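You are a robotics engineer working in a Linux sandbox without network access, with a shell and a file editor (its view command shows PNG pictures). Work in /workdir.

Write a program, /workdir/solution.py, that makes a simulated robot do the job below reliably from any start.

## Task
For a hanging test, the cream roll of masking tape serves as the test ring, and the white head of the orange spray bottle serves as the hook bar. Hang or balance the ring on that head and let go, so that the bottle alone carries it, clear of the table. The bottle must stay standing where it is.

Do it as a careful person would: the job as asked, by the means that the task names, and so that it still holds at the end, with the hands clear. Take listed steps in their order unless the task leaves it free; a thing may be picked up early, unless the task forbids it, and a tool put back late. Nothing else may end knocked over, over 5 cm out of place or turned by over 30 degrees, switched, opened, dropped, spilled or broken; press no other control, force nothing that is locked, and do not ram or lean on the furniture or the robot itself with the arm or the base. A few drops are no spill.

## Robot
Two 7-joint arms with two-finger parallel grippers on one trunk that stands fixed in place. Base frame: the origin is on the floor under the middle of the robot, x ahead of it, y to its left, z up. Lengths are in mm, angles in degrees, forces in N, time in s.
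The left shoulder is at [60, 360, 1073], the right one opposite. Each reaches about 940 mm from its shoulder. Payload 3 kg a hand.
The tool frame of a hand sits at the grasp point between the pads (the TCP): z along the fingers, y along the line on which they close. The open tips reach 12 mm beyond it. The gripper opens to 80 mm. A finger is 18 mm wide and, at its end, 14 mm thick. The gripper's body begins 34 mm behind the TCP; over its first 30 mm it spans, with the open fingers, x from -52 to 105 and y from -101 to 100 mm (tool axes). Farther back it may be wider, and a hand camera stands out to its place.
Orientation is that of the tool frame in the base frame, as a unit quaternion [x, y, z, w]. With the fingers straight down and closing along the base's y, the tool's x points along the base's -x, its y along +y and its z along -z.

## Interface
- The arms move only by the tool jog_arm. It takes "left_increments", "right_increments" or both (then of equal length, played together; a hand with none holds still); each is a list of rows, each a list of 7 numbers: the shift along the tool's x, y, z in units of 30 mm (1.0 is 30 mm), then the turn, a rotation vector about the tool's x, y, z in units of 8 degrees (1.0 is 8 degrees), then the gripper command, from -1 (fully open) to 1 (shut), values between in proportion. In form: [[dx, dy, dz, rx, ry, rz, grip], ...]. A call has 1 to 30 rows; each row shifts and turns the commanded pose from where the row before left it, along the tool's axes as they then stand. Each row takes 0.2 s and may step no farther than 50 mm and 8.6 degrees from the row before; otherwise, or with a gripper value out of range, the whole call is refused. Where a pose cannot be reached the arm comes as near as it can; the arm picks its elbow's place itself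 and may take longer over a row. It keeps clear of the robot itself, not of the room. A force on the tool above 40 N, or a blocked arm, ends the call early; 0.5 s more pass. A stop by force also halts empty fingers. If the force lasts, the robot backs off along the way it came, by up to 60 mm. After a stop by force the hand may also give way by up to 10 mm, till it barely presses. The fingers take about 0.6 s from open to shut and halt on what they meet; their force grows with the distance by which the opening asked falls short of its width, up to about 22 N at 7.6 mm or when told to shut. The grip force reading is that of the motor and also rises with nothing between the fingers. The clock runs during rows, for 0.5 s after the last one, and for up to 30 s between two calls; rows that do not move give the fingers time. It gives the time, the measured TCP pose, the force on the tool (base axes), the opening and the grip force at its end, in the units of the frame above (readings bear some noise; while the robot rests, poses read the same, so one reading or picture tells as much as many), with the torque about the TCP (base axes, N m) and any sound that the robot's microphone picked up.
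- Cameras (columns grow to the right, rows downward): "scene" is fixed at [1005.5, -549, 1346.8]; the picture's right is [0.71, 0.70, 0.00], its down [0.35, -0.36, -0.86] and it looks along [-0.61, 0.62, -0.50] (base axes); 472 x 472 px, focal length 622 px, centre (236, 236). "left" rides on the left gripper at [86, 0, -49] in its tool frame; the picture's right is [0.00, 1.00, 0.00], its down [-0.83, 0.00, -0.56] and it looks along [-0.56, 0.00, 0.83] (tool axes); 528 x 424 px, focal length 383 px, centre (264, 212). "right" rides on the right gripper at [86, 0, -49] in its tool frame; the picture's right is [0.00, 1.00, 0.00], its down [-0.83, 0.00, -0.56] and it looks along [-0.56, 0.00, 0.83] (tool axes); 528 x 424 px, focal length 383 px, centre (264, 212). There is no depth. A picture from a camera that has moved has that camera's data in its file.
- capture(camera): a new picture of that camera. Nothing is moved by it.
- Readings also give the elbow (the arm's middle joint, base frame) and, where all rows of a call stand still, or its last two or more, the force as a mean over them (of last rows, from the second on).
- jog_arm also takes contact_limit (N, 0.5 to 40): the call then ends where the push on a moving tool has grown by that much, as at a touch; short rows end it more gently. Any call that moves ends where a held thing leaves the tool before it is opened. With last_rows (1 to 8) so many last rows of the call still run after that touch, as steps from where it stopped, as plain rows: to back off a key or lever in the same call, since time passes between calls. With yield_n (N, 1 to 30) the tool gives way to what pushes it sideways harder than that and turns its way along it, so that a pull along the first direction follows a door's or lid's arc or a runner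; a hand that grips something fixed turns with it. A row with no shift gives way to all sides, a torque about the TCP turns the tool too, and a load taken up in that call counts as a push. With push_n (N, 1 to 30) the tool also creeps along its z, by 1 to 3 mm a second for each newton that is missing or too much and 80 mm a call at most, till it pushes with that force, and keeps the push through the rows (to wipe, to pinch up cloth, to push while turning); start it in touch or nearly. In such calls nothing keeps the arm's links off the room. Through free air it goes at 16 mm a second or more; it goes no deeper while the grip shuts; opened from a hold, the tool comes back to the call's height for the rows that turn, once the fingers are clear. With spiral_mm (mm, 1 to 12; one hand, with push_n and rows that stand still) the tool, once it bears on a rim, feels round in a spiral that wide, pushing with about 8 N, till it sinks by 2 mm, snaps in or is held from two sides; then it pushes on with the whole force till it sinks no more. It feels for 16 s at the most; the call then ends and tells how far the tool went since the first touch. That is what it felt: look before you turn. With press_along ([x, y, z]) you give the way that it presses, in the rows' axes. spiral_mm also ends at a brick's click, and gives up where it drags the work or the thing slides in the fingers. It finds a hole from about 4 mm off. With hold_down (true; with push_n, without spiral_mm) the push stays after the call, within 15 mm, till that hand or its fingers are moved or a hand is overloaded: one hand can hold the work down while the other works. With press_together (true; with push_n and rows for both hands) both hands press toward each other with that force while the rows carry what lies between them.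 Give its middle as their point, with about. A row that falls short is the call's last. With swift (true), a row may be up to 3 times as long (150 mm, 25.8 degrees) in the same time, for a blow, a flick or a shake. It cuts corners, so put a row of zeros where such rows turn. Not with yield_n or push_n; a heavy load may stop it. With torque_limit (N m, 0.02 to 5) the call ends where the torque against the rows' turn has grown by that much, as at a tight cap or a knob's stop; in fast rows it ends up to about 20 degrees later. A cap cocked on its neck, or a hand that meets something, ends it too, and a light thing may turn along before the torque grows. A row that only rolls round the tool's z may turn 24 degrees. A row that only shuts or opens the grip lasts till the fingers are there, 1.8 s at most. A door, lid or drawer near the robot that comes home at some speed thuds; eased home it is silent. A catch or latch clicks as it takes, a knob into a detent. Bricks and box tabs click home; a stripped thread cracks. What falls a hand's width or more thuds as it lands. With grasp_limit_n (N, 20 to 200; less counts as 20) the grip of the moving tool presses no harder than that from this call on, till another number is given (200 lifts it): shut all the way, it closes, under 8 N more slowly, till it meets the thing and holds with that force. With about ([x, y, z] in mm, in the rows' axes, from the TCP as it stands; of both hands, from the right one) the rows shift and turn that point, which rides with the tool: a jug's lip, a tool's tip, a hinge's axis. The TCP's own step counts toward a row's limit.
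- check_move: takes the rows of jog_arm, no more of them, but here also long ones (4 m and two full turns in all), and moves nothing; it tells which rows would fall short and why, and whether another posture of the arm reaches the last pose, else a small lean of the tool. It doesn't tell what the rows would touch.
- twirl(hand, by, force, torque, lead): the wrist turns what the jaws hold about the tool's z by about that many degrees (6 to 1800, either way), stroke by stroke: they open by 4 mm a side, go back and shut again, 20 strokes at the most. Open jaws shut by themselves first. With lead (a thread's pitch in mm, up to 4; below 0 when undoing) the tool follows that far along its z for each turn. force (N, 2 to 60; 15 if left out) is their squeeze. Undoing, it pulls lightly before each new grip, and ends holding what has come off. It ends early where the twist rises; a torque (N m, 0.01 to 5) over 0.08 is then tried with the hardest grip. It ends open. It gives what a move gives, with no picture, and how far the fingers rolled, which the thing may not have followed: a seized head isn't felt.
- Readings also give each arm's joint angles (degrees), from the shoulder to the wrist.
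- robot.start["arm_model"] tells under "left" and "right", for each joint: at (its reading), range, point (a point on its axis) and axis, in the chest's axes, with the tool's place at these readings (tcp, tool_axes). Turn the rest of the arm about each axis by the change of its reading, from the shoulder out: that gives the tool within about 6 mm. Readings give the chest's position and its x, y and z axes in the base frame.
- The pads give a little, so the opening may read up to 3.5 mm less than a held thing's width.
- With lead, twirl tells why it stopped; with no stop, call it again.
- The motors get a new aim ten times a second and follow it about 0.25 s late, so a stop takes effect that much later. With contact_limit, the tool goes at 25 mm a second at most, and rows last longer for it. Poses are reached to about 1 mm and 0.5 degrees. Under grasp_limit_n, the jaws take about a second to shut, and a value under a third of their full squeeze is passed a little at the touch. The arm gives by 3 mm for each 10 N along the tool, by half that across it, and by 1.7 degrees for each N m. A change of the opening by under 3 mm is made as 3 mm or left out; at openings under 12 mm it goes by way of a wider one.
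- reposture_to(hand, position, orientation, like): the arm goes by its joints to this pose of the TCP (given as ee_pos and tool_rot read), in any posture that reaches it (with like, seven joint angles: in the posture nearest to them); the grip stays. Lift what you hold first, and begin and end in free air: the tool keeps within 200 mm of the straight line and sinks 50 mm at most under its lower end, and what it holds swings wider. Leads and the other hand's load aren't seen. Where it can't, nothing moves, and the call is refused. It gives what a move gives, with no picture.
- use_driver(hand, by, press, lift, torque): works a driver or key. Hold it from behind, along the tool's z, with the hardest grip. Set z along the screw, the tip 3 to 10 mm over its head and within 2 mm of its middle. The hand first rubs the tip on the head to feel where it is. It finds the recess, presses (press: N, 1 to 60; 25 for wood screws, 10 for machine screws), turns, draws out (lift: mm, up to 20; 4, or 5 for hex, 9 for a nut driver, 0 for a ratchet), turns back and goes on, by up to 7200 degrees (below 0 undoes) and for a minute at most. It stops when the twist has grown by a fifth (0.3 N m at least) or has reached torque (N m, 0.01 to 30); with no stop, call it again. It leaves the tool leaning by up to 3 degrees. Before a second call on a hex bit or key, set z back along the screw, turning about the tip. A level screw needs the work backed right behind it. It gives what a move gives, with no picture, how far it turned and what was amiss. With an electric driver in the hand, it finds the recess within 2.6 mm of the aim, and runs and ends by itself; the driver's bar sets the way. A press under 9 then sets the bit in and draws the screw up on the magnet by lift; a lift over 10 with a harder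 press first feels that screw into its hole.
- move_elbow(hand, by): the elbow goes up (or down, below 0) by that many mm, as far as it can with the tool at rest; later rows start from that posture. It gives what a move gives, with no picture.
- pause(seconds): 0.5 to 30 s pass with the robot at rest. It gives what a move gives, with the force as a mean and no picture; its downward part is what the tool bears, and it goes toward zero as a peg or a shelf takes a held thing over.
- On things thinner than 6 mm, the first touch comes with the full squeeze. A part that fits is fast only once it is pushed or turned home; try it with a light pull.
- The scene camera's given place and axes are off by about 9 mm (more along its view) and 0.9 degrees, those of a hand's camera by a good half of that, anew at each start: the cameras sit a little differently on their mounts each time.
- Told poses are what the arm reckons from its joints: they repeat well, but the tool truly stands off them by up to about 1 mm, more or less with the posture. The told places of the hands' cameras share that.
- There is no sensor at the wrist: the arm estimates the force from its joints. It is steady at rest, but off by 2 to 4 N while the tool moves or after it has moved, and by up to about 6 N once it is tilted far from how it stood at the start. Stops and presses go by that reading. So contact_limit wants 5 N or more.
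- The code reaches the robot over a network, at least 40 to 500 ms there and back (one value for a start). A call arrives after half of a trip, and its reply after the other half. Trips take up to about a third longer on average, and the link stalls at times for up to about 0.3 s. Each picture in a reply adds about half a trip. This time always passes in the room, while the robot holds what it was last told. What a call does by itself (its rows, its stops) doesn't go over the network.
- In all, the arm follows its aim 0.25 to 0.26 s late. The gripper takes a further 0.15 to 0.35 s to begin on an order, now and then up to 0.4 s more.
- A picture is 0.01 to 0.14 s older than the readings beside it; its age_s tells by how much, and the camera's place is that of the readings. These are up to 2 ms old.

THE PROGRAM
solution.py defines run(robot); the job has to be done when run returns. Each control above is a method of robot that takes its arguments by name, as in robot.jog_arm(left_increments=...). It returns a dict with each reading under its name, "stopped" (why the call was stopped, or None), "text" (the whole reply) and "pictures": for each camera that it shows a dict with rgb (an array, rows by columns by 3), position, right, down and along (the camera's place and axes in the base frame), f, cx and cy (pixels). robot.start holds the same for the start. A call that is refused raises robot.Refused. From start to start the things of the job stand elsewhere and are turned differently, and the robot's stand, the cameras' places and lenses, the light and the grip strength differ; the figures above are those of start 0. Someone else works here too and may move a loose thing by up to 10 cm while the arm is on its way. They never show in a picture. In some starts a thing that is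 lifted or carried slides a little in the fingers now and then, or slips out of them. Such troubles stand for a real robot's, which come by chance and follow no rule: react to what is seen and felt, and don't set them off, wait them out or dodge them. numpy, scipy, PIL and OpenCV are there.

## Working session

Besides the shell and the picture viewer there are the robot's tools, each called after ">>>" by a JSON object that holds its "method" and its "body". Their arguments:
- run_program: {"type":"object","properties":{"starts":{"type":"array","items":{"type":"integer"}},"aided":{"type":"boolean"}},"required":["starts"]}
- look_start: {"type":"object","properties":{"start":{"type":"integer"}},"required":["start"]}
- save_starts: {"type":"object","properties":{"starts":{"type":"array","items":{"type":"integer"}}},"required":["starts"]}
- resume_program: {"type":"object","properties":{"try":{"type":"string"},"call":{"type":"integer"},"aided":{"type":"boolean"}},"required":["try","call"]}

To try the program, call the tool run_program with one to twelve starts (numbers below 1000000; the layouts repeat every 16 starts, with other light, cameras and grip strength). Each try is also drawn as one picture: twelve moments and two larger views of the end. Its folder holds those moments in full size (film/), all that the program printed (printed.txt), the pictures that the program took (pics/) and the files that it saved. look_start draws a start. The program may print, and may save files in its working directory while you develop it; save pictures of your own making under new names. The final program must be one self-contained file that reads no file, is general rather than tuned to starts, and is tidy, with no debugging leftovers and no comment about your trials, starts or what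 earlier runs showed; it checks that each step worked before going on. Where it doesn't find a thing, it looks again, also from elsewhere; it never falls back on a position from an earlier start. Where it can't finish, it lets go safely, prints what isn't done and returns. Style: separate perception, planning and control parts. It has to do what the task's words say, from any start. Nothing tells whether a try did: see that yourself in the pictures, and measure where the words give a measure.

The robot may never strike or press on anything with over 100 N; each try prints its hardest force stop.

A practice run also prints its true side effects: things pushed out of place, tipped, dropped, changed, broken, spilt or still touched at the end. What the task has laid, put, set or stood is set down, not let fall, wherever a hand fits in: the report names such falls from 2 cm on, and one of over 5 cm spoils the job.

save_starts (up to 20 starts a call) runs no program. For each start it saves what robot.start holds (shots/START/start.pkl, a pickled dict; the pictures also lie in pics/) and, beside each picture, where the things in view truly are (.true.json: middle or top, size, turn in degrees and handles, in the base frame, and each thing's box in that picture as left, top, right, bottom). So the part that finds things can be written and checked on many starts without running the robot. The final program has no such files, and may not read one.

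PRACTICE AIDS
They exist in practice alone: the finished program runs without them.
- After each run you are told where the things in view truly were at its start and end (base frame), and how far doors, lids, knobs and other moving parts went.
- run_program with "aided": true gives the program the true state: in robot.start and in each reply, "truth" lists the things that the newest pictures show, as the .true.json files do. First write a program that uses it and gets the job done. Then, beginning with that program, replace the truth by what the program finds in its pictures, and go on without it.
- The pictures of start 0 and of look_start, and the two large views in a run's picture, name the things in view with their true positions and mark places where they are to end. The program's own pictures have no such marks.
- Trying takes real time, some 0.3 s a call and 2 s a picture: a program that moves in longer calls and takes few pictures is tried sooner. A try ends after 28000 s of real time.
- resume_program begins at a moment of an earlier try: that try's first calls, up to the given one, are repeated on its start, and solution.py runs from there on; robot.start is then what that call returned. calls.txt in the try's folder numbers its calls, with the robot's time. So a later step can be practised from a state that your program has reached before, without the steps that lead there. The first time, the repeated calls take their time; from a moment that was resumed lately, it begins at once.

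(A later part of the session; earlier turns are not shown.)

```bash
cd /workdir; cat src/00_head*; cat src/10_perception*
```

```text
"""Balance the roll of masking tape on the head of the spray bottle.

One hand takes the roll by its wall and lays it level across the head, so that
it bridges from the back of the head to the nozzle. The camera of the other
hand sees roll and bottle in one picture and guides the last millimetres.

Lengths are in mm, angles in degrees, poses in the robot's base frame.
"""
import itertools
from collections import Counter
from contextlib import suppress
from dataclasses import dataclass, field
from functools import cached_property

import cv2
import numpy as np
from scipy.spatial import ConvexHull
from scipy.spatial.distance import cdist
from scipy.spatial.transform import Rotation

HANDS = ("left", "right")
UP = np.array([0.0, 0.0, 1.0])
LEVEL = 1.0 - UP

# The roll. Its frame sits in its middle, with z along its axis.
RING_OUTER, RING_INNER, RING_HEIGHT = 56.0, 38.0, 25.0
RING_WALL = RING_OUTER - RING_INNER

# The bottle. Its frame sits under its neck on the table, with x toward the nozzle.
BOTTLE_HEIGHT = 226.0
SEAT = np.array([14.0, 0.0, 223.5 + RING_HEIGHT / 2])  # middle of the balanced roll


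# ---------------------------------------------------------------- geometry

def unit(vector):
    return np.asarray(vector, float) / np.linalg.norm(vector, axis=-1, keepdims=True)


def heading(angle):
    """Level unit vector at this angle from the x axis."""
    return np.array([np.cos(np.radians(angle)), np.sin(np.radians(angle)), 0.0])


def level_toward(origin, target):
    return unit((target - origin) * LEVEL)


def azimuth(vector):
    return float(np.degrees(np.arctan2(vector[1], vector[0])))


def angle_between(a, b):
    return float(np.degrees(np.arccos(np.clip(unit(a) @ unit(b), -1.0, 1.0))))


def turn(vector):
    """Rotation matrix of a rotation vector in degrees."""
    return Rotation.from_rotvec(vector, degrees=True).as_matrix()


def turn_onto(a, b):
    """The smallest rotation that takes direction a to direction b."""
    return Rotation.align_vectors([b], [a])[0].as_matrix()


@dataclass(frozen=True, eq=False)
class Pose:
    position: np.ndarray
    axes: np.ndarray = field(default_factory=lambda: np.eye(3))

    def __matmul__(self, other):
        return Pose(self.place(other.position), self.axes @ other.axes)

    def place(self, points):
        """Points given in this frame, in the base frame."""
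        return np.asarray(points) @ self.axes.T + self.position

    def local(self, points):
        """Points given in the base frame, in this frame."""
        return (np.asarray(points) - self.position) @ self.axes

    def inverse(self):
        return Pose(self.local(np.zeros(3)), self.axes.T)

    def shifted(self, by):
        return Pose(self.position + by, self.axes)

    def turn_to(self, other):
        """Rotation vector in degrees, in this frame's axes, that leads to the other's axes."""
        return Rotation.from_matrix(self.axes.T @ other.axes).as_rotvec(degrees=True)

    @property
    def yaw(self):
        return azimuth(self.axes[:, 0])

    @property
    def tilt(self):
        return angle_between(self.axes[:, 2], UP)


# ---------------------------------------------------------------- perception

# A picture is read as three tones: brightness, yellowness and redness. These
# weights turn the change of the tones across an edge into about 1 or more.
OUT_OF_ORANGE = np.array([0.0, 0.0, -5.0])
OUT_OF_CREAM = np.array([0.0, -11.0, 0.0])
INTO_SHADE = np.array([-7.0, 0.0, 0.0])


class Solid:
    """A convex body round the given points."""

    def __init__(self, points):
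        hull = ConvexHull(points)
        self.corners = hull.points[hull.vertices]
        self.faces = np.unique(hull.equations.round(5), axis=0)

    def entry(self, eye, points):
        """Where the rays from `eye` to the points enter, as shares of their length; infinite for a miss."""
        closing = (points - eye) @ self.faces[:, :3].T
        shares = -(self.faces[:, :3] @ eye + self.faces[:, 3]) / np.where(closing == 0.0, 1e-9, closing)
        enter = np.where(closing < 0.0, shares, 0.0).max(axis=1)
        leave = np.where(closing >= 0.0, shares, np.inf).min(axis=1)
        return np.where(enter < leave, enter, np.inf)

    def silhouette(self, view, pose):
        """Points on the outline, about 3 px apart, and the way that it runs there: clockwise."""
        pixels = view.project(pose.place(self.corners))
        order = cv2.convexHull(pixels.astype(np.float32), returnPoints=False)[:, 0]
        order = np.r_[order, order[0]]
        reached = np.r_[0.0, np.cumsum(np.linalg.norm(np.diff(pixels[order], axis=0), axis=1))]
        stops = np.linspace(0.0, reached[-1], int(np.clip(reached[-1] / 3.0, 8, 200)), endpoint=False)
        pieces = np.searchsorted(reached, stops, side="right") - 1
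        ways = np.diff(self.corners[order], axis=0)[pieces]
        shares = (stops - reached[pieces]) / np.diff(reached)[pieces]
        return self.corners[order[pieces]] + shares[:, None] * ways, unit(ways)


def box(xs, ys, zs):
    return Solid(list(itertools.product(xs, ys, zs)))


def prism(profile, half_width):
    """A solid of constant width with this (x, z) profile."""
    return Solid([(x, y, z) for x, z in profile for y in (-half_width, half_width)])


def loft(*sections):
    """An upright solid through ovals (z, half length, half width); longer ones are squarer."""
    spokes = np.array([heading(angle) for angle in range(0, 360, 8)])
    return Solid(np.vstack([np.sign(spokes) * np.abs(spokes) ** (b / a) ** 0.5 * [a, b, 0.0] + z * UP
                            for z, a, b in sections]))


RING_HULL = loft((-RING_HEIGHT / 2, RING_OUTER, RING_OUTER), (RING_HEIGHT / 2, RING_OUTER, RING_OUTER))
PALE, AMBER, ORANGE = range(3)  # in the order of their redness
BOTTLE_PARTS = (
    (ORANGE, loft((0, 35, 20.5), (8, 40.4, 25.5), (75, 40.4, 25.5),
                  (88, 38.2, 24), (107, 28.5, 20), (135, 15, 14.7))),                      # body
    (ORANGE, loft((130, 13, 13), (166, 13, 13))),                                         # neck
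    (AMBER, loft((164.5, 16, 16), (182, 16, 16))),                                        # cap
    (AMBER, loft((180, 10.6, 10.6), (198, 10.6, 10.6))),                                  # stem
    (AMBER, box((42, 57), (-7.6, 7.6), (208, 222.8))),                                    # nozzle
    (AMBER, prism([(30.6, 204), (39.3, 204), (46.2, 175), (39.4, 175)], 6.8)),            # trigger
    (AMBER, prism([(39.4, 176), (46.2, 176), (43, 157.7), (38.7, 157.7)], 6.8)),          # its tip
    (PALE, prism([(43, 225), (43, 204), (5, 194.7), (-16, 192.5), (-24, 222)], 12.0)),    # head
    (PALE, prism([(-16, 192.5), (-36, 181), (-40, 186), (-32, 216), (-24, 222)], 12.0)),  # its tail
)
SEAM = np.linspace([-18.0, 0.0, 223.7], [40.0, 0.0, 226.9], 24)  # dark line along the top of the head


def hand_screens(tool, gap, with_palm=True):
    """The (solid, pose) pairs with which a hand blocks a camera's view."""
    solids = [box((-11, 11), (side * (gap / 2 - 2), side * (gap / 2 + 26)), (-34, 14)) for side in (-1, 1)]
    if with_palm:
        solids += [box((-34, 34), (-103, 103), (-200, -34)), box((62, 107), (-22, 22), (-70, -20))]
    return [(solid, tool) for solid in solids]


class View:
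    """One picture with its camera, and the screens that are known to stand in the way."""

    def __init__(self, picture, screens=()):
        axes = np.column_stack([picture["right"], picture["down"], picture["along"]])
        self.camera = Pose(np.array(picture["position"], float), Rotation.from_matrix(axes).as_matrix())
        self.focal, self.centre = picture["f"], np.array([picture["cx"], picture["cy"]]) - 0.5
        self.size = np.array(picture["rgb"].shape[1::-1])
        red, green, blue = np.log(cv2.GaussianBlur(picture["rgb"].astype(np.float32), (0, 0), 0.7) + 8.0).transpose(2, 0, 1)
        self.tones = np.dstack([(red + green + blue) / 3, (red + green) / 2 - blue, red - green])
        self.screens = list(screens)

    @cached_property
    def grey(self):
        """The tones of the table: of the brighter half of the picture it is the least coloured part."""
        bright = self.tones[self.tones[..., 0] > np.median(self.tones[..., 0])]
        return np.median(bright[bright[:, 1] < np.percentile(bright[:, 1], 30)], axis=0)

    def project(self, points):
        local = self.camera.local(points)
        return self.centre + self.focal * local[..., :2] / np.maximum(local[..., 2:], 1.0)

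    def ray(self, pixels):
        """Directions through these pixels, scaled to a depth of 1."""
        flat = (np.asarray(pixels) - self.centre) / self.focal
        return flat @ self.camera.axes[:, :2].T + self.camera.axes[:, 2]

    def apart(self, point, other):
        """How many pixels apart two points show."""
        return np.linalg.norm(self.project(point) - self.project(other))

    def shows(self, points, screens=()):
        """Which points lie in the picture with nothing known in front of them."""
        pixels = self.project(points)
        seen = np.all((pixels > 2) & (pixels < self.size - 3), axis=1)
        for solid, pose in [*self.screens, *screens]:
            seen &= solid.entry(pose.local(self.camera.position), pose.local(points)) > 1.0
        return seen

    def sample(self, pixels):
        """The tones at an array of pixels."""
        flat = pixels.reshape(len(pixels), -1, 2).astype(np.float32)
        tones = cv2.remap(self.tones, flat, None, cv2.INTER_LINEAR, borderMode=cv2.BORDER_REPLICATE)
        return tones.reshape(*pixels.shape[:-1], 3)

    def steps(self, pixels, normals, weights, width):
        """How strongly each edge shows at each of its trial pixels (edges x trials x 2)."""
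        across = width * normals[:, None]
        return np.einsum("ntc,nc->nt", self.sample(pixels + across) - self.sample(pixels - across), weights)


def ring_edges(view, pose):
    """The roll's edges as (points, ways, tone weights) in its frame; an edge is crossed to its left."""
    eye = pose.local(view.camera.position)
    top = np.sign(eye[2]) * RING_HEIGHT / 2 * UP
    spokes = np.array([heading(angle) for angle in range(0, 360, 4)])
    clockwise = np.cross(spokes, unit(top))

    def through_hole(points, level):
        crossing = eye + (points - eye) * (level[2] - eye[2]) / (points[:, 2:] - eye[2])
        return np.linalg.norm(crossing[:, :2], axis=1) < RING_INNER - 2.0

    upper, lower = RING_INNER * spokes + top, RING_INNER * spokes - top
    near, far = spokes @ eye > RING_OUTER + 20.0, spokes @ eye < RING_INNER - 20.0
    return [(*RING_HULL.silhouette(view, pose), OUT_OF_CREAM),
            ((RING_OUTER * spokes + top)[near], clockwise[near], INTO_SHADE),
            (upper[far], -clockwise[far], INTO_SHADE / 2),
            (upper[through_hole(upper, -top)], -clockwise[through_hole(upper, -top)], OUT_OF_CREAM),
            (lower[through_hole(lower, top)], -clockwise[through_hole(lower, top)], OUT_OF_CREAM / 2)]


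def bottle_edges(view, pose):
    """The bottle's edges: where its colours meet each other or the room, and both sides of the head's seam."""
    eye = pose.local(view.camera.position)
    colours = np.array([colour for colour, _ in BOTTLE_PARTS])
    outlines = [part.silhouette(view, pose) for _, part in BOTTLE_PARTS]
    points, ways = (np.vstack(items) for items in zip(*outlines))
    owners = np.repeat(np.arange(len(outlines)), [len(outline[0]) for outline in outlines])
    entries = np.array([part.entry(eye, points) for _, part in BOTTLE_PARTS])
    entries[owners, np.arange(len(owners))] = np.inf
    behind = np.where(np.isfinite(entries.min(axis=0)), colours[entries.argmin(axis=0)], PALE)
    contrast = np.sign(colours[owners] - behind) * (entries.min(axis=0) > 0.999)
    edges = [(points[contrast == sign], ways[contrast == sign], sign * OUT_OF_ORANGE) for sign in (-1, 1)]
    half_width = np.linalg.norm(eye - SEAM[0]) / view.focal
    if half_width < 1.2 and eye[2] > SEAM[0, 2] + 50.0:
        for side in (-1, 1):
            ways = np.tile(side * unit(SEAM[-1] - SEAM[0]), (len(SEAM), 1))
            edges.append((SEAM - [0.0, side * half_width, 0.0], ways, INTO_SHADE))
    return edges


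@dataclass(frozen=True, eq=False)
class Fit:
    """A thing's pose as one picture shows it."""
    pose: Pose
    view: View
    found: np.ndarray  # points of its edges (own frame) that the picture bears out
    missed: int        # how many others should have shown

    @property
    def support(self):
        return len(self.found) / max(1, len(self.found) + self.missed)

    @property
    def vagueness(self):
        """Grows with the camera's distance and shrinks with the edges found."""
        return np.sum((self.pose.position - self.view.camera.position) ** 2) / len(self.found)


def visible_edges(view, edges_of, pose, screens):
    """Points (own frame), pixels, normals in the picture and tone weights of the edges in sight."""
    edges = edges_of(view, pose)
    points, ways = (np.vstack([edge[item] for edge in edges]) for item in (0, 1))
    weights = np.vstack([np.tile(edge[2], (len(edge[0]), 1)) for edge in edges])
    seen = view.shows(pose.place(points), screens)
    pixels = view.project(pose.place(points[seen]))
    ahead = view.project(pose.place(points[seen] + 0.1 * ways[seen])) - pixels
    return points[seen], pixels, unit(ahead[:, ::-1] * [1, -1] + 1e-9), weights[seen]


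def fit_edges(view, edges_of, guess, spread, reach, screens=()):
    """Fit a thing's edges to the picture, starting up to `reach` mm across the view from `guess`.

    `spread` is how far the guess may be off: along x, y, z and in turns about them.
    """
    def moved(change):
        return Pose(guess.position + change[:3], turn(change[3:]) @ guess.axes)

    points, pixels, normals, weights = visible_edges(view, edges_of, guess, screens)
    if len(points) < 20:
        return Fit(guess, view, points[:0], len(points))
    scale = view.camera.local(guess.place(points.mean(axis=0)))[2] / view.focal
    ticks = np.arange(-np.ceil(reach / scale / 2), np.ceil(reach / scale / 2) + 1) * 2.0
    shifts = np.array(list(itertools.product(ticks, ticks)))
    votes = np.clip(view.steps(pixels[:, None] + shifts, normals, weights, 2.5), -0.3, 1.0).sum(axis=0)
    change = np.r_[view.camera.axes[:, :2] @ shifts[np.argmax(votes)] * scale, np.zeros(3)]

    prior = np.diag(np.asarray(spread, float) ** -2)
    for window in (6.0, 5.0, 4.0, 3.0, 2.5, 2.5):
        points, pixels, normals, weights = visible_edges(view, edges_of, moved(change), screens)
        if len(points) < 20:
            return Fit(guess, view, points[:0], len(points))
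        offsets, strengths = locate_steps(view, pixels, normals, weights, window)
        slopes = np.column_stack([np.sum((view.project(moved(change + nudge).place(points)) - pixels) * normals, axis=1)
                                  for nudge in 0.01 * np.eye(6)]) / 0.01
        step = np.zeros(6)
        for tolerance in window * np.array([0.6, 0.4, 0.3, 0.3]):
            trust = np.clip(strengths, 0.0, 1.0) ** 2 / (1.0 + ((offsets - slopes @ step) / tolerance) ** 2) ** 2
            step = np.linalg.solve(slopes.T @ (trust[:, None] * slopes) + prior, slopes.T @ (trust * offsets) - prior @ change)
        change = change + step
    found = (strengths > 0.5) & (np.abs(offsets - slopes @ step) < 1.3)
    return Fit(moved(change), view, points[found], int(np.sum(~found)))


def locate_steps(view, pixels, normals, weights, window):
    """For each edge pixel, how far along its normal the picture's step lies, and how strong it is."""
    offsets = np.arange(-window, window + 0.01, 0.25)
    trials = pixels[:, None] + offsets[:, None] * normals[:, None]
    along = normals[:, None, ::-1] * [1, -1]
    steps = np.mean([view.steps(trials + side * along, normals, weights, 1.25) for side in (-1, 0, 1)], axis=0)
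    peaks = np.zeros_like(steps)
    peaks[:, 1:-1] = steps[:, 1:-1] * (steps[:, 1:-1] >= np.maximum(steps[:, :-2], steps[:, 2:]))
    best = np.argmax(np.minimum(peaks, 1.0) + 0.1 * peaks - 0.3 * np.abs(offsets) / window, axis=1)
    return offsets[best], peaks[np.arange(len(best)), best]


def orange_patches(view):
    """The picture's orange mask, and (centre, area) of its largest patches."""
    _, yellowness, redness = np.moveaxis(view.tones - view.grey, 2, 0)
    orange = ((redness > 0.3) & (yellowness > 0.7 * redness)).astype(np.uint8)
    count, labels, stats, centres = cv2.connectedComponentsWithStats(cv2.morphologyEx(orange, cv2.MORPH_CLOSE, np.ones((7, 7))))
    areas, vivid = stats[:, cv2.CC_STAT_AREA], np.bincount(labels[(redness > 0.5) & (orange > 0)], minlength=count)
    largest = [index for index in np.argsort(-vivid)[:2] if index and vivid[index] > max(250, vivid.max() / 3)]
    return labels > 0, [(centres[index], areas[index]) for index in largest]


def orange_stamp(view, pose):
    """The bottle's orange parts drawn at half size, and the pixel where the drawing begins."""
    parts = sorted(BOTTLE_PARTS, key=lambda part: -np.linalg.norm(pose.place(part[1].corners.mean(axis=0)) - view.camera.position))
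    outlines = [view.project(pose.place(part.corners)) / 2 for _, part in parts]
    low, high = np.floor(np.vstack(outlines).min(axis=0)), np.ceil(np.vstack(outlines).max(axis=0))
    stamp = np.zeros(np.minimum(high - low + 1, view.size).astype(int)[::-1], np.float32)
    for (colour, _), outline in zip(parts, outlines):
        cv2.fillConvexPoly(stamp, cv2.convexHull((16 * (outline - low)).astype(np.int32)), float(colour != PALE), shift=4)
    return stamp, low


def bottle_guesses(view):
    """For each heading, the upright pose that covers a patch of orange best; the better ones first."""
    mask, patches = orange_patches(view)
    gains = np.where(mask, 1.0, -0.5).astype(np.float32)[::2, ::2]
    guesses = []
    for (centre, area), yaw in itertools.product(patches, range(0, 360, 15)):
        matches = []
        for depth in view.focal * np.sqrt(6500.0 / area) * np.geomspace(0.45, 1.3, 18):
            pose = Pose(view.camera.position + depth * view.ray(centre) - 80.0 * UP, turn(yaw * UP))
            stamp, corner = orange_stamp(view, pose)
            slack = max(stamp.shape) // 4
            cutout = cv2.warpAffine(gains, np.c_[np.eye(2), slack - corner], (stamp.shape[1] + 2 * slack, stamp.shape[0] + 2 * slack))
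            _, score, _, place = cv2.minMaxLoc(cv2.matchTemplate(cutout, stamp, cv2.TM_CCORR))
            matches.append((score, pose.shifted(depth * (view.ray(centre + 2.0 * (np.array(place) - slack)) - view.ray(centre)))))
        guesses.append(max(matches, key=lambda match: match[0]))
    return [pose for _, pose in sorted(guesses, key=lambda guess: -guess[0])]


def find_bottle(view):
    """The best fit of a standing bottle in the picture, or None."""
    fits = [fit_edges(view, bottle_edges, guess, (60, 60, 60, 0.6, 0.6, 20), 8.0) for guess in bottle_guesses(view)[:8]]
    return max((fit for fit in fits if fit.support > 0.6 and len(fit.found) > 30),
               key=lambda fit: len(fit.found) - fit.missed, default=None)


def shows_head(fit):
    """Whether a fit of the bottle rests on its head too, which tells its two ends apart."""
    return np.sum((fit.found[:, 0] > 28.0) & (fit.found[:, 2] > 150.0)) >= 8


def bottle_screens(bottle):
    return [(part, bottle) for _, part in BOTTLE_PARTS]


def is_cream(view, pixels):
    brightness, yellowness, _ = np.moveaxis(view.sample(pixels) - view.grey, -1, 0)
    return (yellowness > 0.08) & (yellowness < 0.42) & (brightness > -0.9)


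def cream_share(view, ring):
    """How much of what should show of the roll at this pose is cream; for views too close for a fit."""
    points = ring.place([radius * heading(angle) + height * UP for angle in range(0, 360, 4)
                         for radius, height in ((RING_OUTER - 8.0, RING_HEIGHT / 2), (RING_OUTER - 8.0, 0.0))])
    points = points[view.shows(points)]
    return is_cream(view, view.project(points)).mean() if len(points) else 0.0


def fit_ring(view, guess, spread, reach, screens=()):
    """A fit of the roll that starts at `guess`, or failing that nearer or farther on the same ray; or None."""
    sight = unit(guess.position - view.camera.position)
    fits = (fit_edges(view, ring_edges, guess.shifted(depth * sight), spread, reach, screens)
            for depth in (0.0, -14.0, 14.0, -28.0, 28.0))
    return next((fit for fit in fits if fit.support > 0.55 and len(fit.found) > 50), None)


def track_ring(view, guess):
    """A fit of the roll close to where it is expected, or None."""
    fit = fit_ring(view, guess, (12, 12, 12, 6, 6, 1), 30.0)
    return fit if fit and np.linalg.norm(fit.pose.position - guess.position) < 45.0 else None


def find_ring(view, bottle):
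    """The best fit of the roll lying flat on the table that the bottle stands on, or None."""
    cell = 4.0
    ticks = np.arange(-900.0, 900.0, cell)
    plane = bottle.position + np.dstack([*np.meshgrid(ticks, ticks), np.full((len(ticks),) * 2, RING_HEIGHT)])
    pixels = view.project(plane)
    cream = is_cream(view, pixels) & np.all((pixels > 0) & (pixels < view.size), axis=2)
    radius = cell * np.hypot(*np.mgrid[-21:22, -21:22])
    face, hole, around = (radius > 41) & (radius < 55), radius < 32, (radius > 64) & (radius < 84)
    scores = cv2.filter2D(cream.astype(np.float32), -1, face / face.sum() - 0.5 * hole / hole.sum() - around / around.sum())
    peaks = (scores > 0.2) & (scores == cv2.dilate(scores, np.ones((15, 15))))
    fits = [fit_ring(view, Pose(top - RING_HEIGHT / 2 * UP), (30, 30, 8, 1.5, 1.5, 1), 12.0, bottle_screens(bottle))
            for top in plane[peaks][np.argsort(-scores[peaks])[:4]]]
    return max(filter(None, fits), key=lambda fit: len(fit.found), default=None)


def is_bare_table(views, spot, ring, bottle):
    """Whether the pictures show free table all round `spot`; the roll itself may lie there."""
    points = np.array([spot + radius * heading(angle) - RING_HEIGHT / 2 * UP
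                       for radius in (25.0, 50.0, 80.0) for angle in range(0, 360, 15)])
    bare = np.linalg.norm((points - ring)[:, :2], axis=1) < RING_OUTER + 35.0
    for view in views:
        brightness, yellowness, _ = (view.sample(view.project(points)) - view.grey).T
        bare |= view.shows(points, bottle_screens(bottle)) & (np.abs(yellowness) < 0.12) & (brightness > -0.75)
    return bare.mean() > 0.97


def track_bottle(view, guess):
    """A close fit of the bottle: near where it is expected, else anywhere in the picture; or None."""
    fit = fit_edges(view, bottle_edges, guess, (20, 20, 8, 0.6, 0.6, 6), 35.0)
    fit = fit_edges(view, bottle_edges, fit.pose, (20, 20, 8, 0.3, 0.3, 6), 2.0)
    if fit.support < 0.7 or not shows_head(fit):
        fit = find_bottle(view)
    return fit if fit and shows_head(fit) else None


def bottle_is_still(view, bottle, ring):
    """Whether the part of the bottle that the roll leaves in sight stands where `bottle` has it."""
    fit = fit_edges(view, bottle_edges, bottle, (5, 5, 0.3, 0.1, 0.1, 0.3), 6.0, [(RING_HULL, ring)])
    return fit.support > 0.45 and np.linalg.norm(fit.pose.position - bottle.position) < 2.5


def upright(pose):
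    return Pose(pose.position, turn(pose.yaw * UP))


def seat_offset(fit, bottle, height):
    """The roll's middle, from its seat and in the bottle's axes, when it is known to be `height` above it.

    One picture tells directions far better than distances, so the roll is put at that height on its ray.
    """
    eye, middle = bottle.local([fit.view.camera.position, fit.pose.position]) - SEAT
    return eye + (middle - eye) * (height - eye[2]) / (middle[2] - eye[2])
```

```bash
cd /workdir; cat src/20_plan*
```

```text
# ---------------------------------------------------------------- planning

GRASP_RADIUS = (RING_OUTER + RING_INNER) / 2
GRASP_HEIGHT = 7.0  # of the TCP over the roll's middle: the tips stay above its underside
GRASP_LEANS = (0, -10, 10, -20, 20)  # about the closing line; above 0 the camera rises
EASY_CARRY = 2.5    # a dearer carry is worth drawing the roll nearer first
RETRY_COST = 0.3    # added each time that a hold is used, so that a bad one is not repeated for ever
STANDOFF = 115.0    # from here the grasping hand's camera sees all of the roll
HOVER = 25.0        # over the seat, before the roll is lined up

CAMERA = Pose(np.array([86.0, 0.0, -49.0]),
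              np.column_stack([[0.0, 1.0, 0.0], unit([-0.827, 0.0, -0.562]), unit([-0.562, 0.0, 0.827])]))


def box_points(xs, ys, zs, spacing=26.0):
    """Points spread over the faces of a box."""
    ticks = [np.linspace(low, high, int(np.ceil((high - low) / spacing)) + 1) for low, high in (xs, ys, zs)]
    points = np.array(list(itertools.product(*ticks)))
    return points[np.any((points == points.min(0)) | (points == points.max(0)), axis=1)]


PALM = np.vstack([box_points((-32, 32), (-101, 101), (-150, -34)),
                  box_points((-52, 105), (-26, 26), (-105, -34)),
                  box_points((-45, 45), (-45, 45), (-190, -100), 45.0)])


def finger_points(gap):
    half = gap / 2 + 14.0
    return box_points((-9, 9), (-half, half), (-34, 12))


def ring_points():
    rim = np.array([RING_OUTER * heading(angle) for angle in range(0, 360, 20)])
    return np.vstack([rim + side * RING_HEIGHT / 2 * UP for side in (-1, 1)])


def bottle_distance(points, bottle):
    """Each point's distance to a hull round the bottle."""
    x, y, z = np.moveaxis(bottle.local(points), -1, 0)
    beside = np.hypot(x - np.clip(x, -17.0, np.interp(z, [110.0, 150.0], [17.0, 33.0])), y) - 27.0
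    above = z - BOTTLE_HEIGHT
    return np.hypot(np.maximum(beside, 0.0), np.maximum(above, 0.0)) + np.minimum(np.maximum(beside, above), 0.0)


def room_clearance(points, bottle, radii=0.0):
    """The least distance from these points, or spheres, to the table and to the bottle."""
    return np.array([np.min(points[..., 2] - bottle.position[2] - radii), np.min(bottle_distance(points, bottle) - radii)])


def nearness_cost(room):
    """Cost of passing the bottle with this much room."""
    return np.where(room < 18.0, np.inf, np.maximum(0.0, 1.0 - room / 60.0))


class Kinematics:
    """Forward and inverse kinematics of one arm, for many postures at once."""

    LIMIT_MARGIN = 4.0
    LEAST_ELBOW = 34.0  # the arm is stretched at about 27
    REST = np.array([10.0, 20.0, 0.0, 100.0, 0.0, 60.0, 0.0])
    LINK_RADII = np.repeat([70.0, 55.0], [10, 5])

    def __init__(self, start, hand):
        model = start["arm_model"][hand]
        chest = Pose(np.array(start["chest position"]), np.array(start["chest axes"]).T)
        self.at = np.array(model["at"])
        self.points = chest.place(model["point"])
        self.axes = unit(np.array(model["axis"]) @ chest.axes.T)
        tool_axes = Rotation.from_matrix(np.array(model["tool_axes"]).T).as_matrix()
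        self.tool = chest @ Pose(np.array(model["tcp"]), tool_axes)
        self.low, self.high = (np.array(model["range"]) + [self.LIMIT_MARGIN, -self.LIMIT_MARGIN]).T
        self.low[3] = max(self.low[3], self.LEAST_ELBOW)
        self.shoulder = self.points[0]

    def forward(self, joints):
        """For rows of joint angles: TCP positions, tool axes, and each joint's point and axis."""
        spin, shift = np.tile(np.eye(3), (len(joints), 1, 1)), np.zeros((len(joints), 3))
        points, axes = [], []
        for angle, point, axis in zip((joints - self.at).T, self.points, self.axes):
            points.append(spin @ point + shift)
            axes.append(spin @ axis)
            spin = spin @ turn(angle[:, None] * axis)
            shift = points[-1] - spin @ point
        return spin @ self.tool.position + shift, spin @ self.tool.axes, np.stack(points, 1), np.stack(axes, 1)

    def solve(self, poses):
        """Elbow-up joint angles for each pose, and which poses are well within reach."""
        positions, frames = np.array([p.position for p in poses]), np.array([p.axes for p in poses])
        joints = np.tile(self.REST, (len(poses), 1))
        lever = 200.0
        for step in range(45):
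            position, frame, points, axes = self.forward(joints)
            twist = Rotation.from_matrix(frames @ frame.transpose(0, 2, 1)).as_rotvec()
            if step == 0:
                joints[:, 6] += np.degrees(np.sum(twist * axes[:, 6], axis=1))
                continue
            error = np.hstack([positions - position, lever * twist])
            jacobian = np.dstack([np.cross(axes, position[:, None] - points), lever * axes])
            pull = np.radians(self.REST - joints) * [0, 0, 0.3, 0, 0.1, 0, 0] * (step < 30)
            wanted = error - np.einsum("nji,nj->ni", jacobian, pull)
            damped = jacobian.transpose(0, 2, 1) @ jacobian + 200.0 * np.eye(6)
            change = np.degrees(pull + (jacobian @ np.linalg.solve(damped, wanted[..., None]))[..., 0])
            joints += change / np.maximum(1.0, np.abs(change).max(axis=1, keepdims=True) / 15.0)
            joints[:, :6] = np.clip(joints[:, :6], self.low[:6], self.high[:6])
        middle = (self.low[6] + self.high[6]) / 2
        joints[:, 6] = (joints[:, 6] - middle + 180.0) % 360.0 - 180.0 + middle
        reached = np.linalg.norm(error, axis=1) < 0.5
        return joints, reached & (joints[:, 6] > self.low[6]) & (joints[:, 6] < self.high[6])

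    def effort(self, poses, bottle):
        """Cost of reaching each pose: it grows as joints near their limits and links near the bottle."""
        joints, reached = self.solve(poses)
        room = np.minimum(joints - self.low, self.high - joints)
        near_limit = np.sum(2.0 * np.maximum(0.0, 1.0 - room / 30.0) ** 2, axis=1)
        unusual = np.sum(((joints - self.REST) / 150.0) ** 2 * [1, 0, 2, 0, 2, 1, 0.4], axis=1)
        near_bottle = nearness_cost(np.min(bottle_distance(self.links(joints), bottle) - self.LINK_RADII, axis=1))
        return np.where(reached, near_limit + unusual + near_bottle, np.inf)

    def links(self, joints):
        """For rows of joint angles, the centres of the spheres that cover the arm down to its flange."""
        _, _, points, axes = self.forward(joints)
        shoulder, elbow, wrist = points[:, 1], points[:, 3], points[:, 5]
        flange = wrist + 88.0 * unit(np.cross(axes[:, 6], np.cross(points[:, 6] - wrist, axes[:, 6])))
        return np.stack([*np.linspace(shoulder, elbow, 5)[:-1], *np.linspace(elbow, wrist, 6),
                         *(np.linspace(elbow, wrist, 6)[3:] + 75.0 * axes[:, 5]),
                         flange - 30.0 * axes[:, 6], flange + 50.0 * axes[:, 6]], axis=1)

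    def outline(self, joints):
        """Spheres (centres, radii) that cover the arm and its hand in one posture."""
        posture = np.array([joints], float)
        position, frame, _, _ = (item[0] for item in self.forward(posture))
        hand = Pose(position, frame).place(np.vstack([PALM, finger_points(80.0)]))
        return np.vstack([self.links(posture)[0], hand]), np.r_[self.LINK_RADII, np.full(len(hand), 5.0)]


def arm_clearance(one, other):
    """Distance between two sets of spheres."""
    return np.min(cdist(one[0], other[0]) - one[1][:, None] - other[1])


def leaning_pose(position, closing, lean):
    """Fingers down, closing along the azimuth `closing`, then leant about that line."""
    upright = np.column_stack([np.cross(heading(closing), -UP), heading(closing), -UP])
    return Pose(position, upright @ turn([0.0, lean, 0.0]))


@dataclass(frozen=True)
class Grasp:
    """A hold on the roll's wall, with one finger inside and one outside."""
    flipped: bool  # whether the tool's y points to the roll's middle
    lean: float

    def tool_pose(self, middle, side):
        """The tool's pose for a level roll at `middle`, held at the azimuth `side` of its wall."""
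        position = middle + GRASP_RADIUS * heading(side) + GRASP_HEIGHT * UP
        return leaning_pose(position, side + 180.0 * self.flipped, self.lean)


@dataclass(frozen=True)
class Hook:
    """Shut fingers set into the roll's hole, or on top of its near wall where the hole is out of reach."""
    inset: float  # from the roll's middle toward the shoulder
    facing: float
    lean: float

    @property
    def on_wall(self):
        return self.inset > RING_INNER - 10.0

    def tool_pose(self, middle, shoulder):
        """The tool's pose with the tips halfway down the hole, or touching the wall's top."""
        pose = leaning_pose(middle + self.inset * level_toward(middle, shoulder), self.facing, self.lean)
        tips = middle[2] + self.on_wall * RING_HEIGHT / 2
        return pose.shifted((tips - pose.place(finger_points(0.0))[:, 2].min()) * UP)


# Leant farther than 40 degrees, the fingers bear on their smooth sides and slide off the roll.
HOOKS = [Hook(inset, facing, lean)
         for insets, leans in (((8.0, 19.0), (0, -15, 15, 25, 35, 40)), ((33.0, 41.0, 49.0), (39,)))
         for inset, lean, facing in itertools.product(insets, leans, range(0, 360, 20))]


def best_sides(kinematics, bottle, middle, sides, rise, side_cost):
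    """For each grasp, (cost, side) of its best side that is in reach at `middle` and `rise` above it."""
    grasps = [Grasp(flipped, lean) for flipped in (False, True) for lean in GRASP_LEANS]
    options = [(grasp, side, grasp.tool_pose(middle, side)) for grasp in grasps for side in sides]
    poses = [pose for _, _, pose in options]
    effort = kinematics.effort(poses + [pose.shifted(rise * UP) for pose in poses], bottle).reshape(2, -1).mean(axis=0)
    best = {}
    for (grasp, side, pose), cost in zip(options, effort):
        if np.isfinite(cost):
            best[grasp] = min((cost + side_cost(pose, side), side), best.get(grasp, (np.inf, side)))
    return best


def standoff(pose):
    """The pose drawn back along its fingers."""
    return pose.shifted(-STANDOFF * pose.axes[:, 2])


def descent_cost(pose, bottle):
    """Cost of the hand's nearness to the bottle as it comes down to `pose`."""
    hand = pose.place(np.vstack([PALM, finger_points(50.0)]))
    room = room_clearance(np.linspace(hand, hand + standoff(pose).position - pose.position, 3), bottle)[1]
    return float(nearness_cost(room))


def seat_sides(kinematics, bottle):
    """Grasps for the roll on its seat; the fingers belong beside the head, not over it."""
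    def cost(_pose, side):
        return ((abs(side - bottle.yaw) - 90.0) / 40.0) ** 2

    sides = [bottle.yaw + flank + swing for flank in (-90, 90) for swing in range(-40, 41, 10)]
    return best_sides(kinematics, bottle, bottle.place(SEAT), sides, HOVER + 15.0, cost)


@dataclass(frozen=True)
class Carry:
    """How one hand takes the roll from the table to the seat."""
    cost: float
    hand: str
    grasp: Grasp
    pick_side: float
    seat_side: float


def cheapest(plans):
    return min((plan for plan in plans if np.isfinite(plan.cost)), key=lambda plan: plan.cost, default=None)


def plan_carry(arms, seats, middle, bottle, used):
    """The cheapest grasp that one hand can use both at `middle` and on the seat, or None."""
    carries = []
    for hand, kinematics in arms.items():
        picks = best_sides(kinematics, bottle, middle, range(0, 360, 15), STANDOFF,
                           lambda pose, _side: descent_cost(pose, bottle))
        for grasp in picks.keys() & seats[hand].keys():
            (pick_cost, pick_side), (seat_cost, seat_side) = picks[grasp], seats[hand][grasp]
            cost = pick_cost + seat_cost + (grasp.lean / 15.0) ** 2 + RETRY_COST * used[hand, grasp]
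            carries.append(Carry(cost, hand, grasp, pick_side, seat_side))
    return cheapest(carries)


@dataclass(frozen=True, eq=False)
class Pull:
    """How one hand draws the roll over the table: from the tool's pose `start`, by `shift`."""
    cost: float
    hand: str
    hook: Hook
    start: Pose
    shift: np.ndarray


def plan_pull(arms, middle, spot, bottle, used):
    """The cheapest way to draw the roll from `middle` to `spot`, or None."""
    rooms = [room_clearance(place + ring_points(), bottle)[1] for place in np.linspace(middle, spot, 12)]
    if min(rooms[1:]) < min(rooms[0], 25.0):
        return None
    end = spot + (RING_INNER - 16.0) * unit(spot - middle)
    pulls = []
    for hand, kinematics in arms.items():
        starts = [hook.tool_pose(middle, kinematics.shoulder) for hook in HOOKS]
        shifts = [(end - start.position) * LEVEL for start in starts]
        stages = [start.shifted(share * shift) for share in (0.0, 0.5, 1.0) for start, shift in zip(starts, shifts)]
        efforts = kinematics.effort(stages, bottle).reshape(3, -1).max(axis=0)
        for hook, start, shift, effort in zip(HOOKS, starts, shifts, efforts):
            if np.isfinite(effort):
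                nearness = max(descent_cost(start.shifted(share * shift), bottle) for share in np.linspace(0, 1, 4))
                cost = effort + nearness + hook.inset / 20.0 + (hook.lean / 40.0) ** 2 + RETRY_COST * used[hand, hook]
                pulls.append(Pull(cost, hand, hook, start, shift))
    return cheapest(pulls)


def plan_fetch(arms, middle, bottle, is_free, used):
    """A Carry where one hand can do it at ease, else a Pull to a free spot from which one can, else None."""
    seats = {hand: seat_sides(kinematics, bottle) for hand, kinematics in arms.items()}
    best = plan_carry(arms, seats, middle, bottle, used)
    least = best.cost if best else np.inf
    if least < EASY_CARRY:
        return best
    inward = azimuth(np.mean([kinematics.shoulder for kinematics in arms.values()], axis=0) - middle)
    for swings, distance in itertools.product(((0, 35, -35, 75, -75), (115, -115, 180)), (70.0, 120.0, 180.0, 260.0)):
        for spot in filter(is_free, (middle + distance * heading(inward + swing) for swing in swings)):
            carry = plan_carry(arms, seats, spot, bottle, used)
            cost = carry.cost + 1.0 + distance / 200.0 if carry else np.inf
            pull = plan_pull(arms, middle, spot, bottle, used) if cost < least else None
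            if pull:
                best, least = pull, cost
        if least < EASY_CARRY + 1.0 + distance / 200.0:
            break
    return best


def camera_pose(target, side, pitch, distance, roll):
    """The tool's pose that has its camera look at `target` from the azimuth `side`, `pitch` above level."""
    along = -(heading(side) * np.cos(np.radians(pitch)) + UP * np.sin(np.radians(pitch)))
    right = heading(side - 90.0)
    axes = np.column_stack([right, np.cross(along, right), along]) @ turn([0.0, 0.0, roll])
    return Pose(target - distance * along, axes) @ CAMERA.inverse()


def plan_view(kinematics, target, choices, bottle, obstacles):
    """The cheapest clear camera pose. Choices are (cost, side, pitch, distance); None if none fits."""
    hand = np.vstack([PALM, finger_points(80.0)])
    choices = [(cost, camera_pose(target, *view, roll)) for cost, *view in choices for roll in range(-90, 91, 30)]
    costs = np.array([cost for cost, _ in choices]) + kinematics.effort([pose for _, pose in choices], bottle)
    for index in np.argsort(costs)[:np.isfinite(costs).sum()]:
        pose = choices[index][1]
        if min(room_clearance(pose.place(hand), bottle)) > 60.0:
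            outline = kinematics.outline(kinematics.solve([pose])[0][0])
            if all(arm_clearance(outline, other) > 45.0 for other in obstacles):
                return pose
    return None


def seat_views(bottle):
    """Views of the seat; those along the head show best how the roll lies across it."""
    return [((swing / 18.0) ** 2 + ((pitch - 47.0) / 12.0) ** 2 + (distance - 270.0) / 80.0 + (end != 0) * 0.5,
             bottle.yaw + end + swing, pitch, distance)
            for end in (0, 180) for swing in (0, -10, 10, -20, 20, -32, 32, -45, 45, -65, 65, -90, 90)
            for pitch in (41.0, 47.0) for distance in (270.0, 320.0, 380.0)]


def rest_pose(kinematics):
    """Drawn back in front of the shoulder, fingers down."""
    return Pose(kinematics.shoulder + [400.0, 0.0, 90.0], np.diag([-1.0, 1.0, -1.0]))


def aimed_pose(kinematics, target):
    """At the resting place, with the camera turned toward `target`."""
    rest = rest_pose(kinematics)
    sight = target - rest.place(CAMERA.position)
    pitch = angle_between(CAMERA.axes[:, 2], UP) - angle_between(sight, -UP)
    return Pose(rest.position, turn(azimuth(sight) * UP) @ turn([0.0, pitch, 0.0]) @ rest.axes)


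def sweep_poses(kinematics):
    """Poses high over the table from which the camera pans across it."""
    rest, inward = rest_pose(kinematics), -np.sign(kinematics.shoulder[1])
    return [Pose(rest.position + [ahead, 0.0, 0.0], turn(inward * swing * UP) @ rest.axes)
            for ahead, swing in ((0.0, 0.0), (0.0, 40.0), (-80.0, 70.0), (0.0, -35.0), (150.0, 20.0))]


def straight_path(start, goal, step):
    """Poses on the straight line from `start` (left out) to `goal`."""
    twist = start.turn_to(goal)
    count = int(max(1, np.ceil(np.linalg.norm(goal.position - start.position) / step),
                    np.ceil(np.linalg.norm(twist) / 7.0)))
    return [Pose(start.position + share * (goal.position - start.position), start.axes @ turn(share * twist))
            for share in np.linspace(0.0, 1.0, count + 1)[1:]]


def ways_out(kinematics, pose, body, bottle):
    """Runs of postures that lead from `pose` to above the bottle: none, straight up, or first away from it."""
    def raised(pose, margin):
        height = bottle.position[2] + BOTTLE_HEIGHT + margin - pose.place(body)[:, 2].min()
        inward = level_toward(pose.position, kinematics.shoulder)
        return [pose.shifted(max(0.0, height) * UP + back * inward) for back in (0, 20, 50, 100)]

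    def first_in_reach(poses):
        solutions, reached = kinematics.solve(poses)
        return list(solutions[reached][:1])

    aside = pose.shifted(60.0 * level_toward(bottle.position, pose.position))
    return [[], first_in_reach(raised(pose, 45.0)), first_in_reach(raised(pose, 110.0)),
            first_in_reach([aside]) + first_in_reach(raised(aside, 45.0))]


def joint_sweep(kinematics, stops):
    """Postures on straight lines through `stops` (the first left out), each at most a jog row from the last."""
    pieces = []
    for first, second in zip(stops, stops[1:]):
        position, frame, _, _ = kinematics.forward(np.linspace(first, second, 13))
        spin = np.degrees(Rotation.from_matrix(frame[:-1].transpose(0, 2, 1) @ frame[1:]).magnitude())
        count = 12 * max(np.linalg.norm(np.diff(position, axis=0), axis=1).max() / 30.0, spin.max() / 7.0)
        pieces.append(np.linspace(first, second, int(count) + 2)[1:])
    return np.vstack(pieces)


def plan_path(kinematics, joints, start, goal, body, bottle, obstacles):
    """Poses that lead to `goal` with the points `body` (tool frame) clear of the room; None if none do.

    The way goes by the joints, so that it stays in reach.
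    """
    def clearances(posture, pose):
        arm = room_clearance(kinematics.links(posture[None]), bottle, kinematics.LINK_RADII)
        return np.r_[room_clearance(pose.place(body), bottle), arm]

    first, (last, rest) = np.array(joints), kinematics.solve([goal, rest_pose(kinematics)])[0]
    needed = np.minimum(30.0, np.minimum(clearances(first, start), clearances(last, goal)) - 4.0)
    early, late = (ways_out(kinematics, pose, body, bottle) for pose in (start, goal))
    pairs = sorted(itertools.product(range(len(early)), range(len(late))), key=max)
    for between, (out, back) in itertools.product(([], [rest]), pairs):
        postures = joint_sweep(kinematics, [first, *early[out], *between, *late[back][::-1], last])
        poses = [Pose(*pair) for pair in zip(*kinematics.forward(postures)[:2])]
        if (all(np.all(clearances(*stage) >= needed) for stage in zip(postures, poses))
                and all(arm_clearance(kinematics.outline(posture), other) > 20.0
                        for posture in postures for other in obstacles)):
            return poses[:-1] + [goal]
    return None


def hand_body(opening, load=None):
    """Points of a hand, and of the roll that it holds, in the tool frame."""
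    return np.vstack([PALM, finger_points(opening)] + ([load.place(ring_points())] if load else []))


def can_carry_past(kinematics, stops, load, bottle, obstacle):
    """Whether an arm finds its way through `stops` (rest, standoff, grasp, hover) with `obstacle` in place."""
    postures = kinematics.solve(stops)[0]
    legs = ((0, hand_body(80.0)), (2, hand_body(0.0, load)))
    return (all(arm_clearance(kinematics.outline(posture), obstacle) > 45.0 for posture in postures)
            and all(plan_path(kinematics, postures[leg], stops[leg], stops[leg + 1], body, bottle, [obstacle])
                    for leg, body in legs))
```

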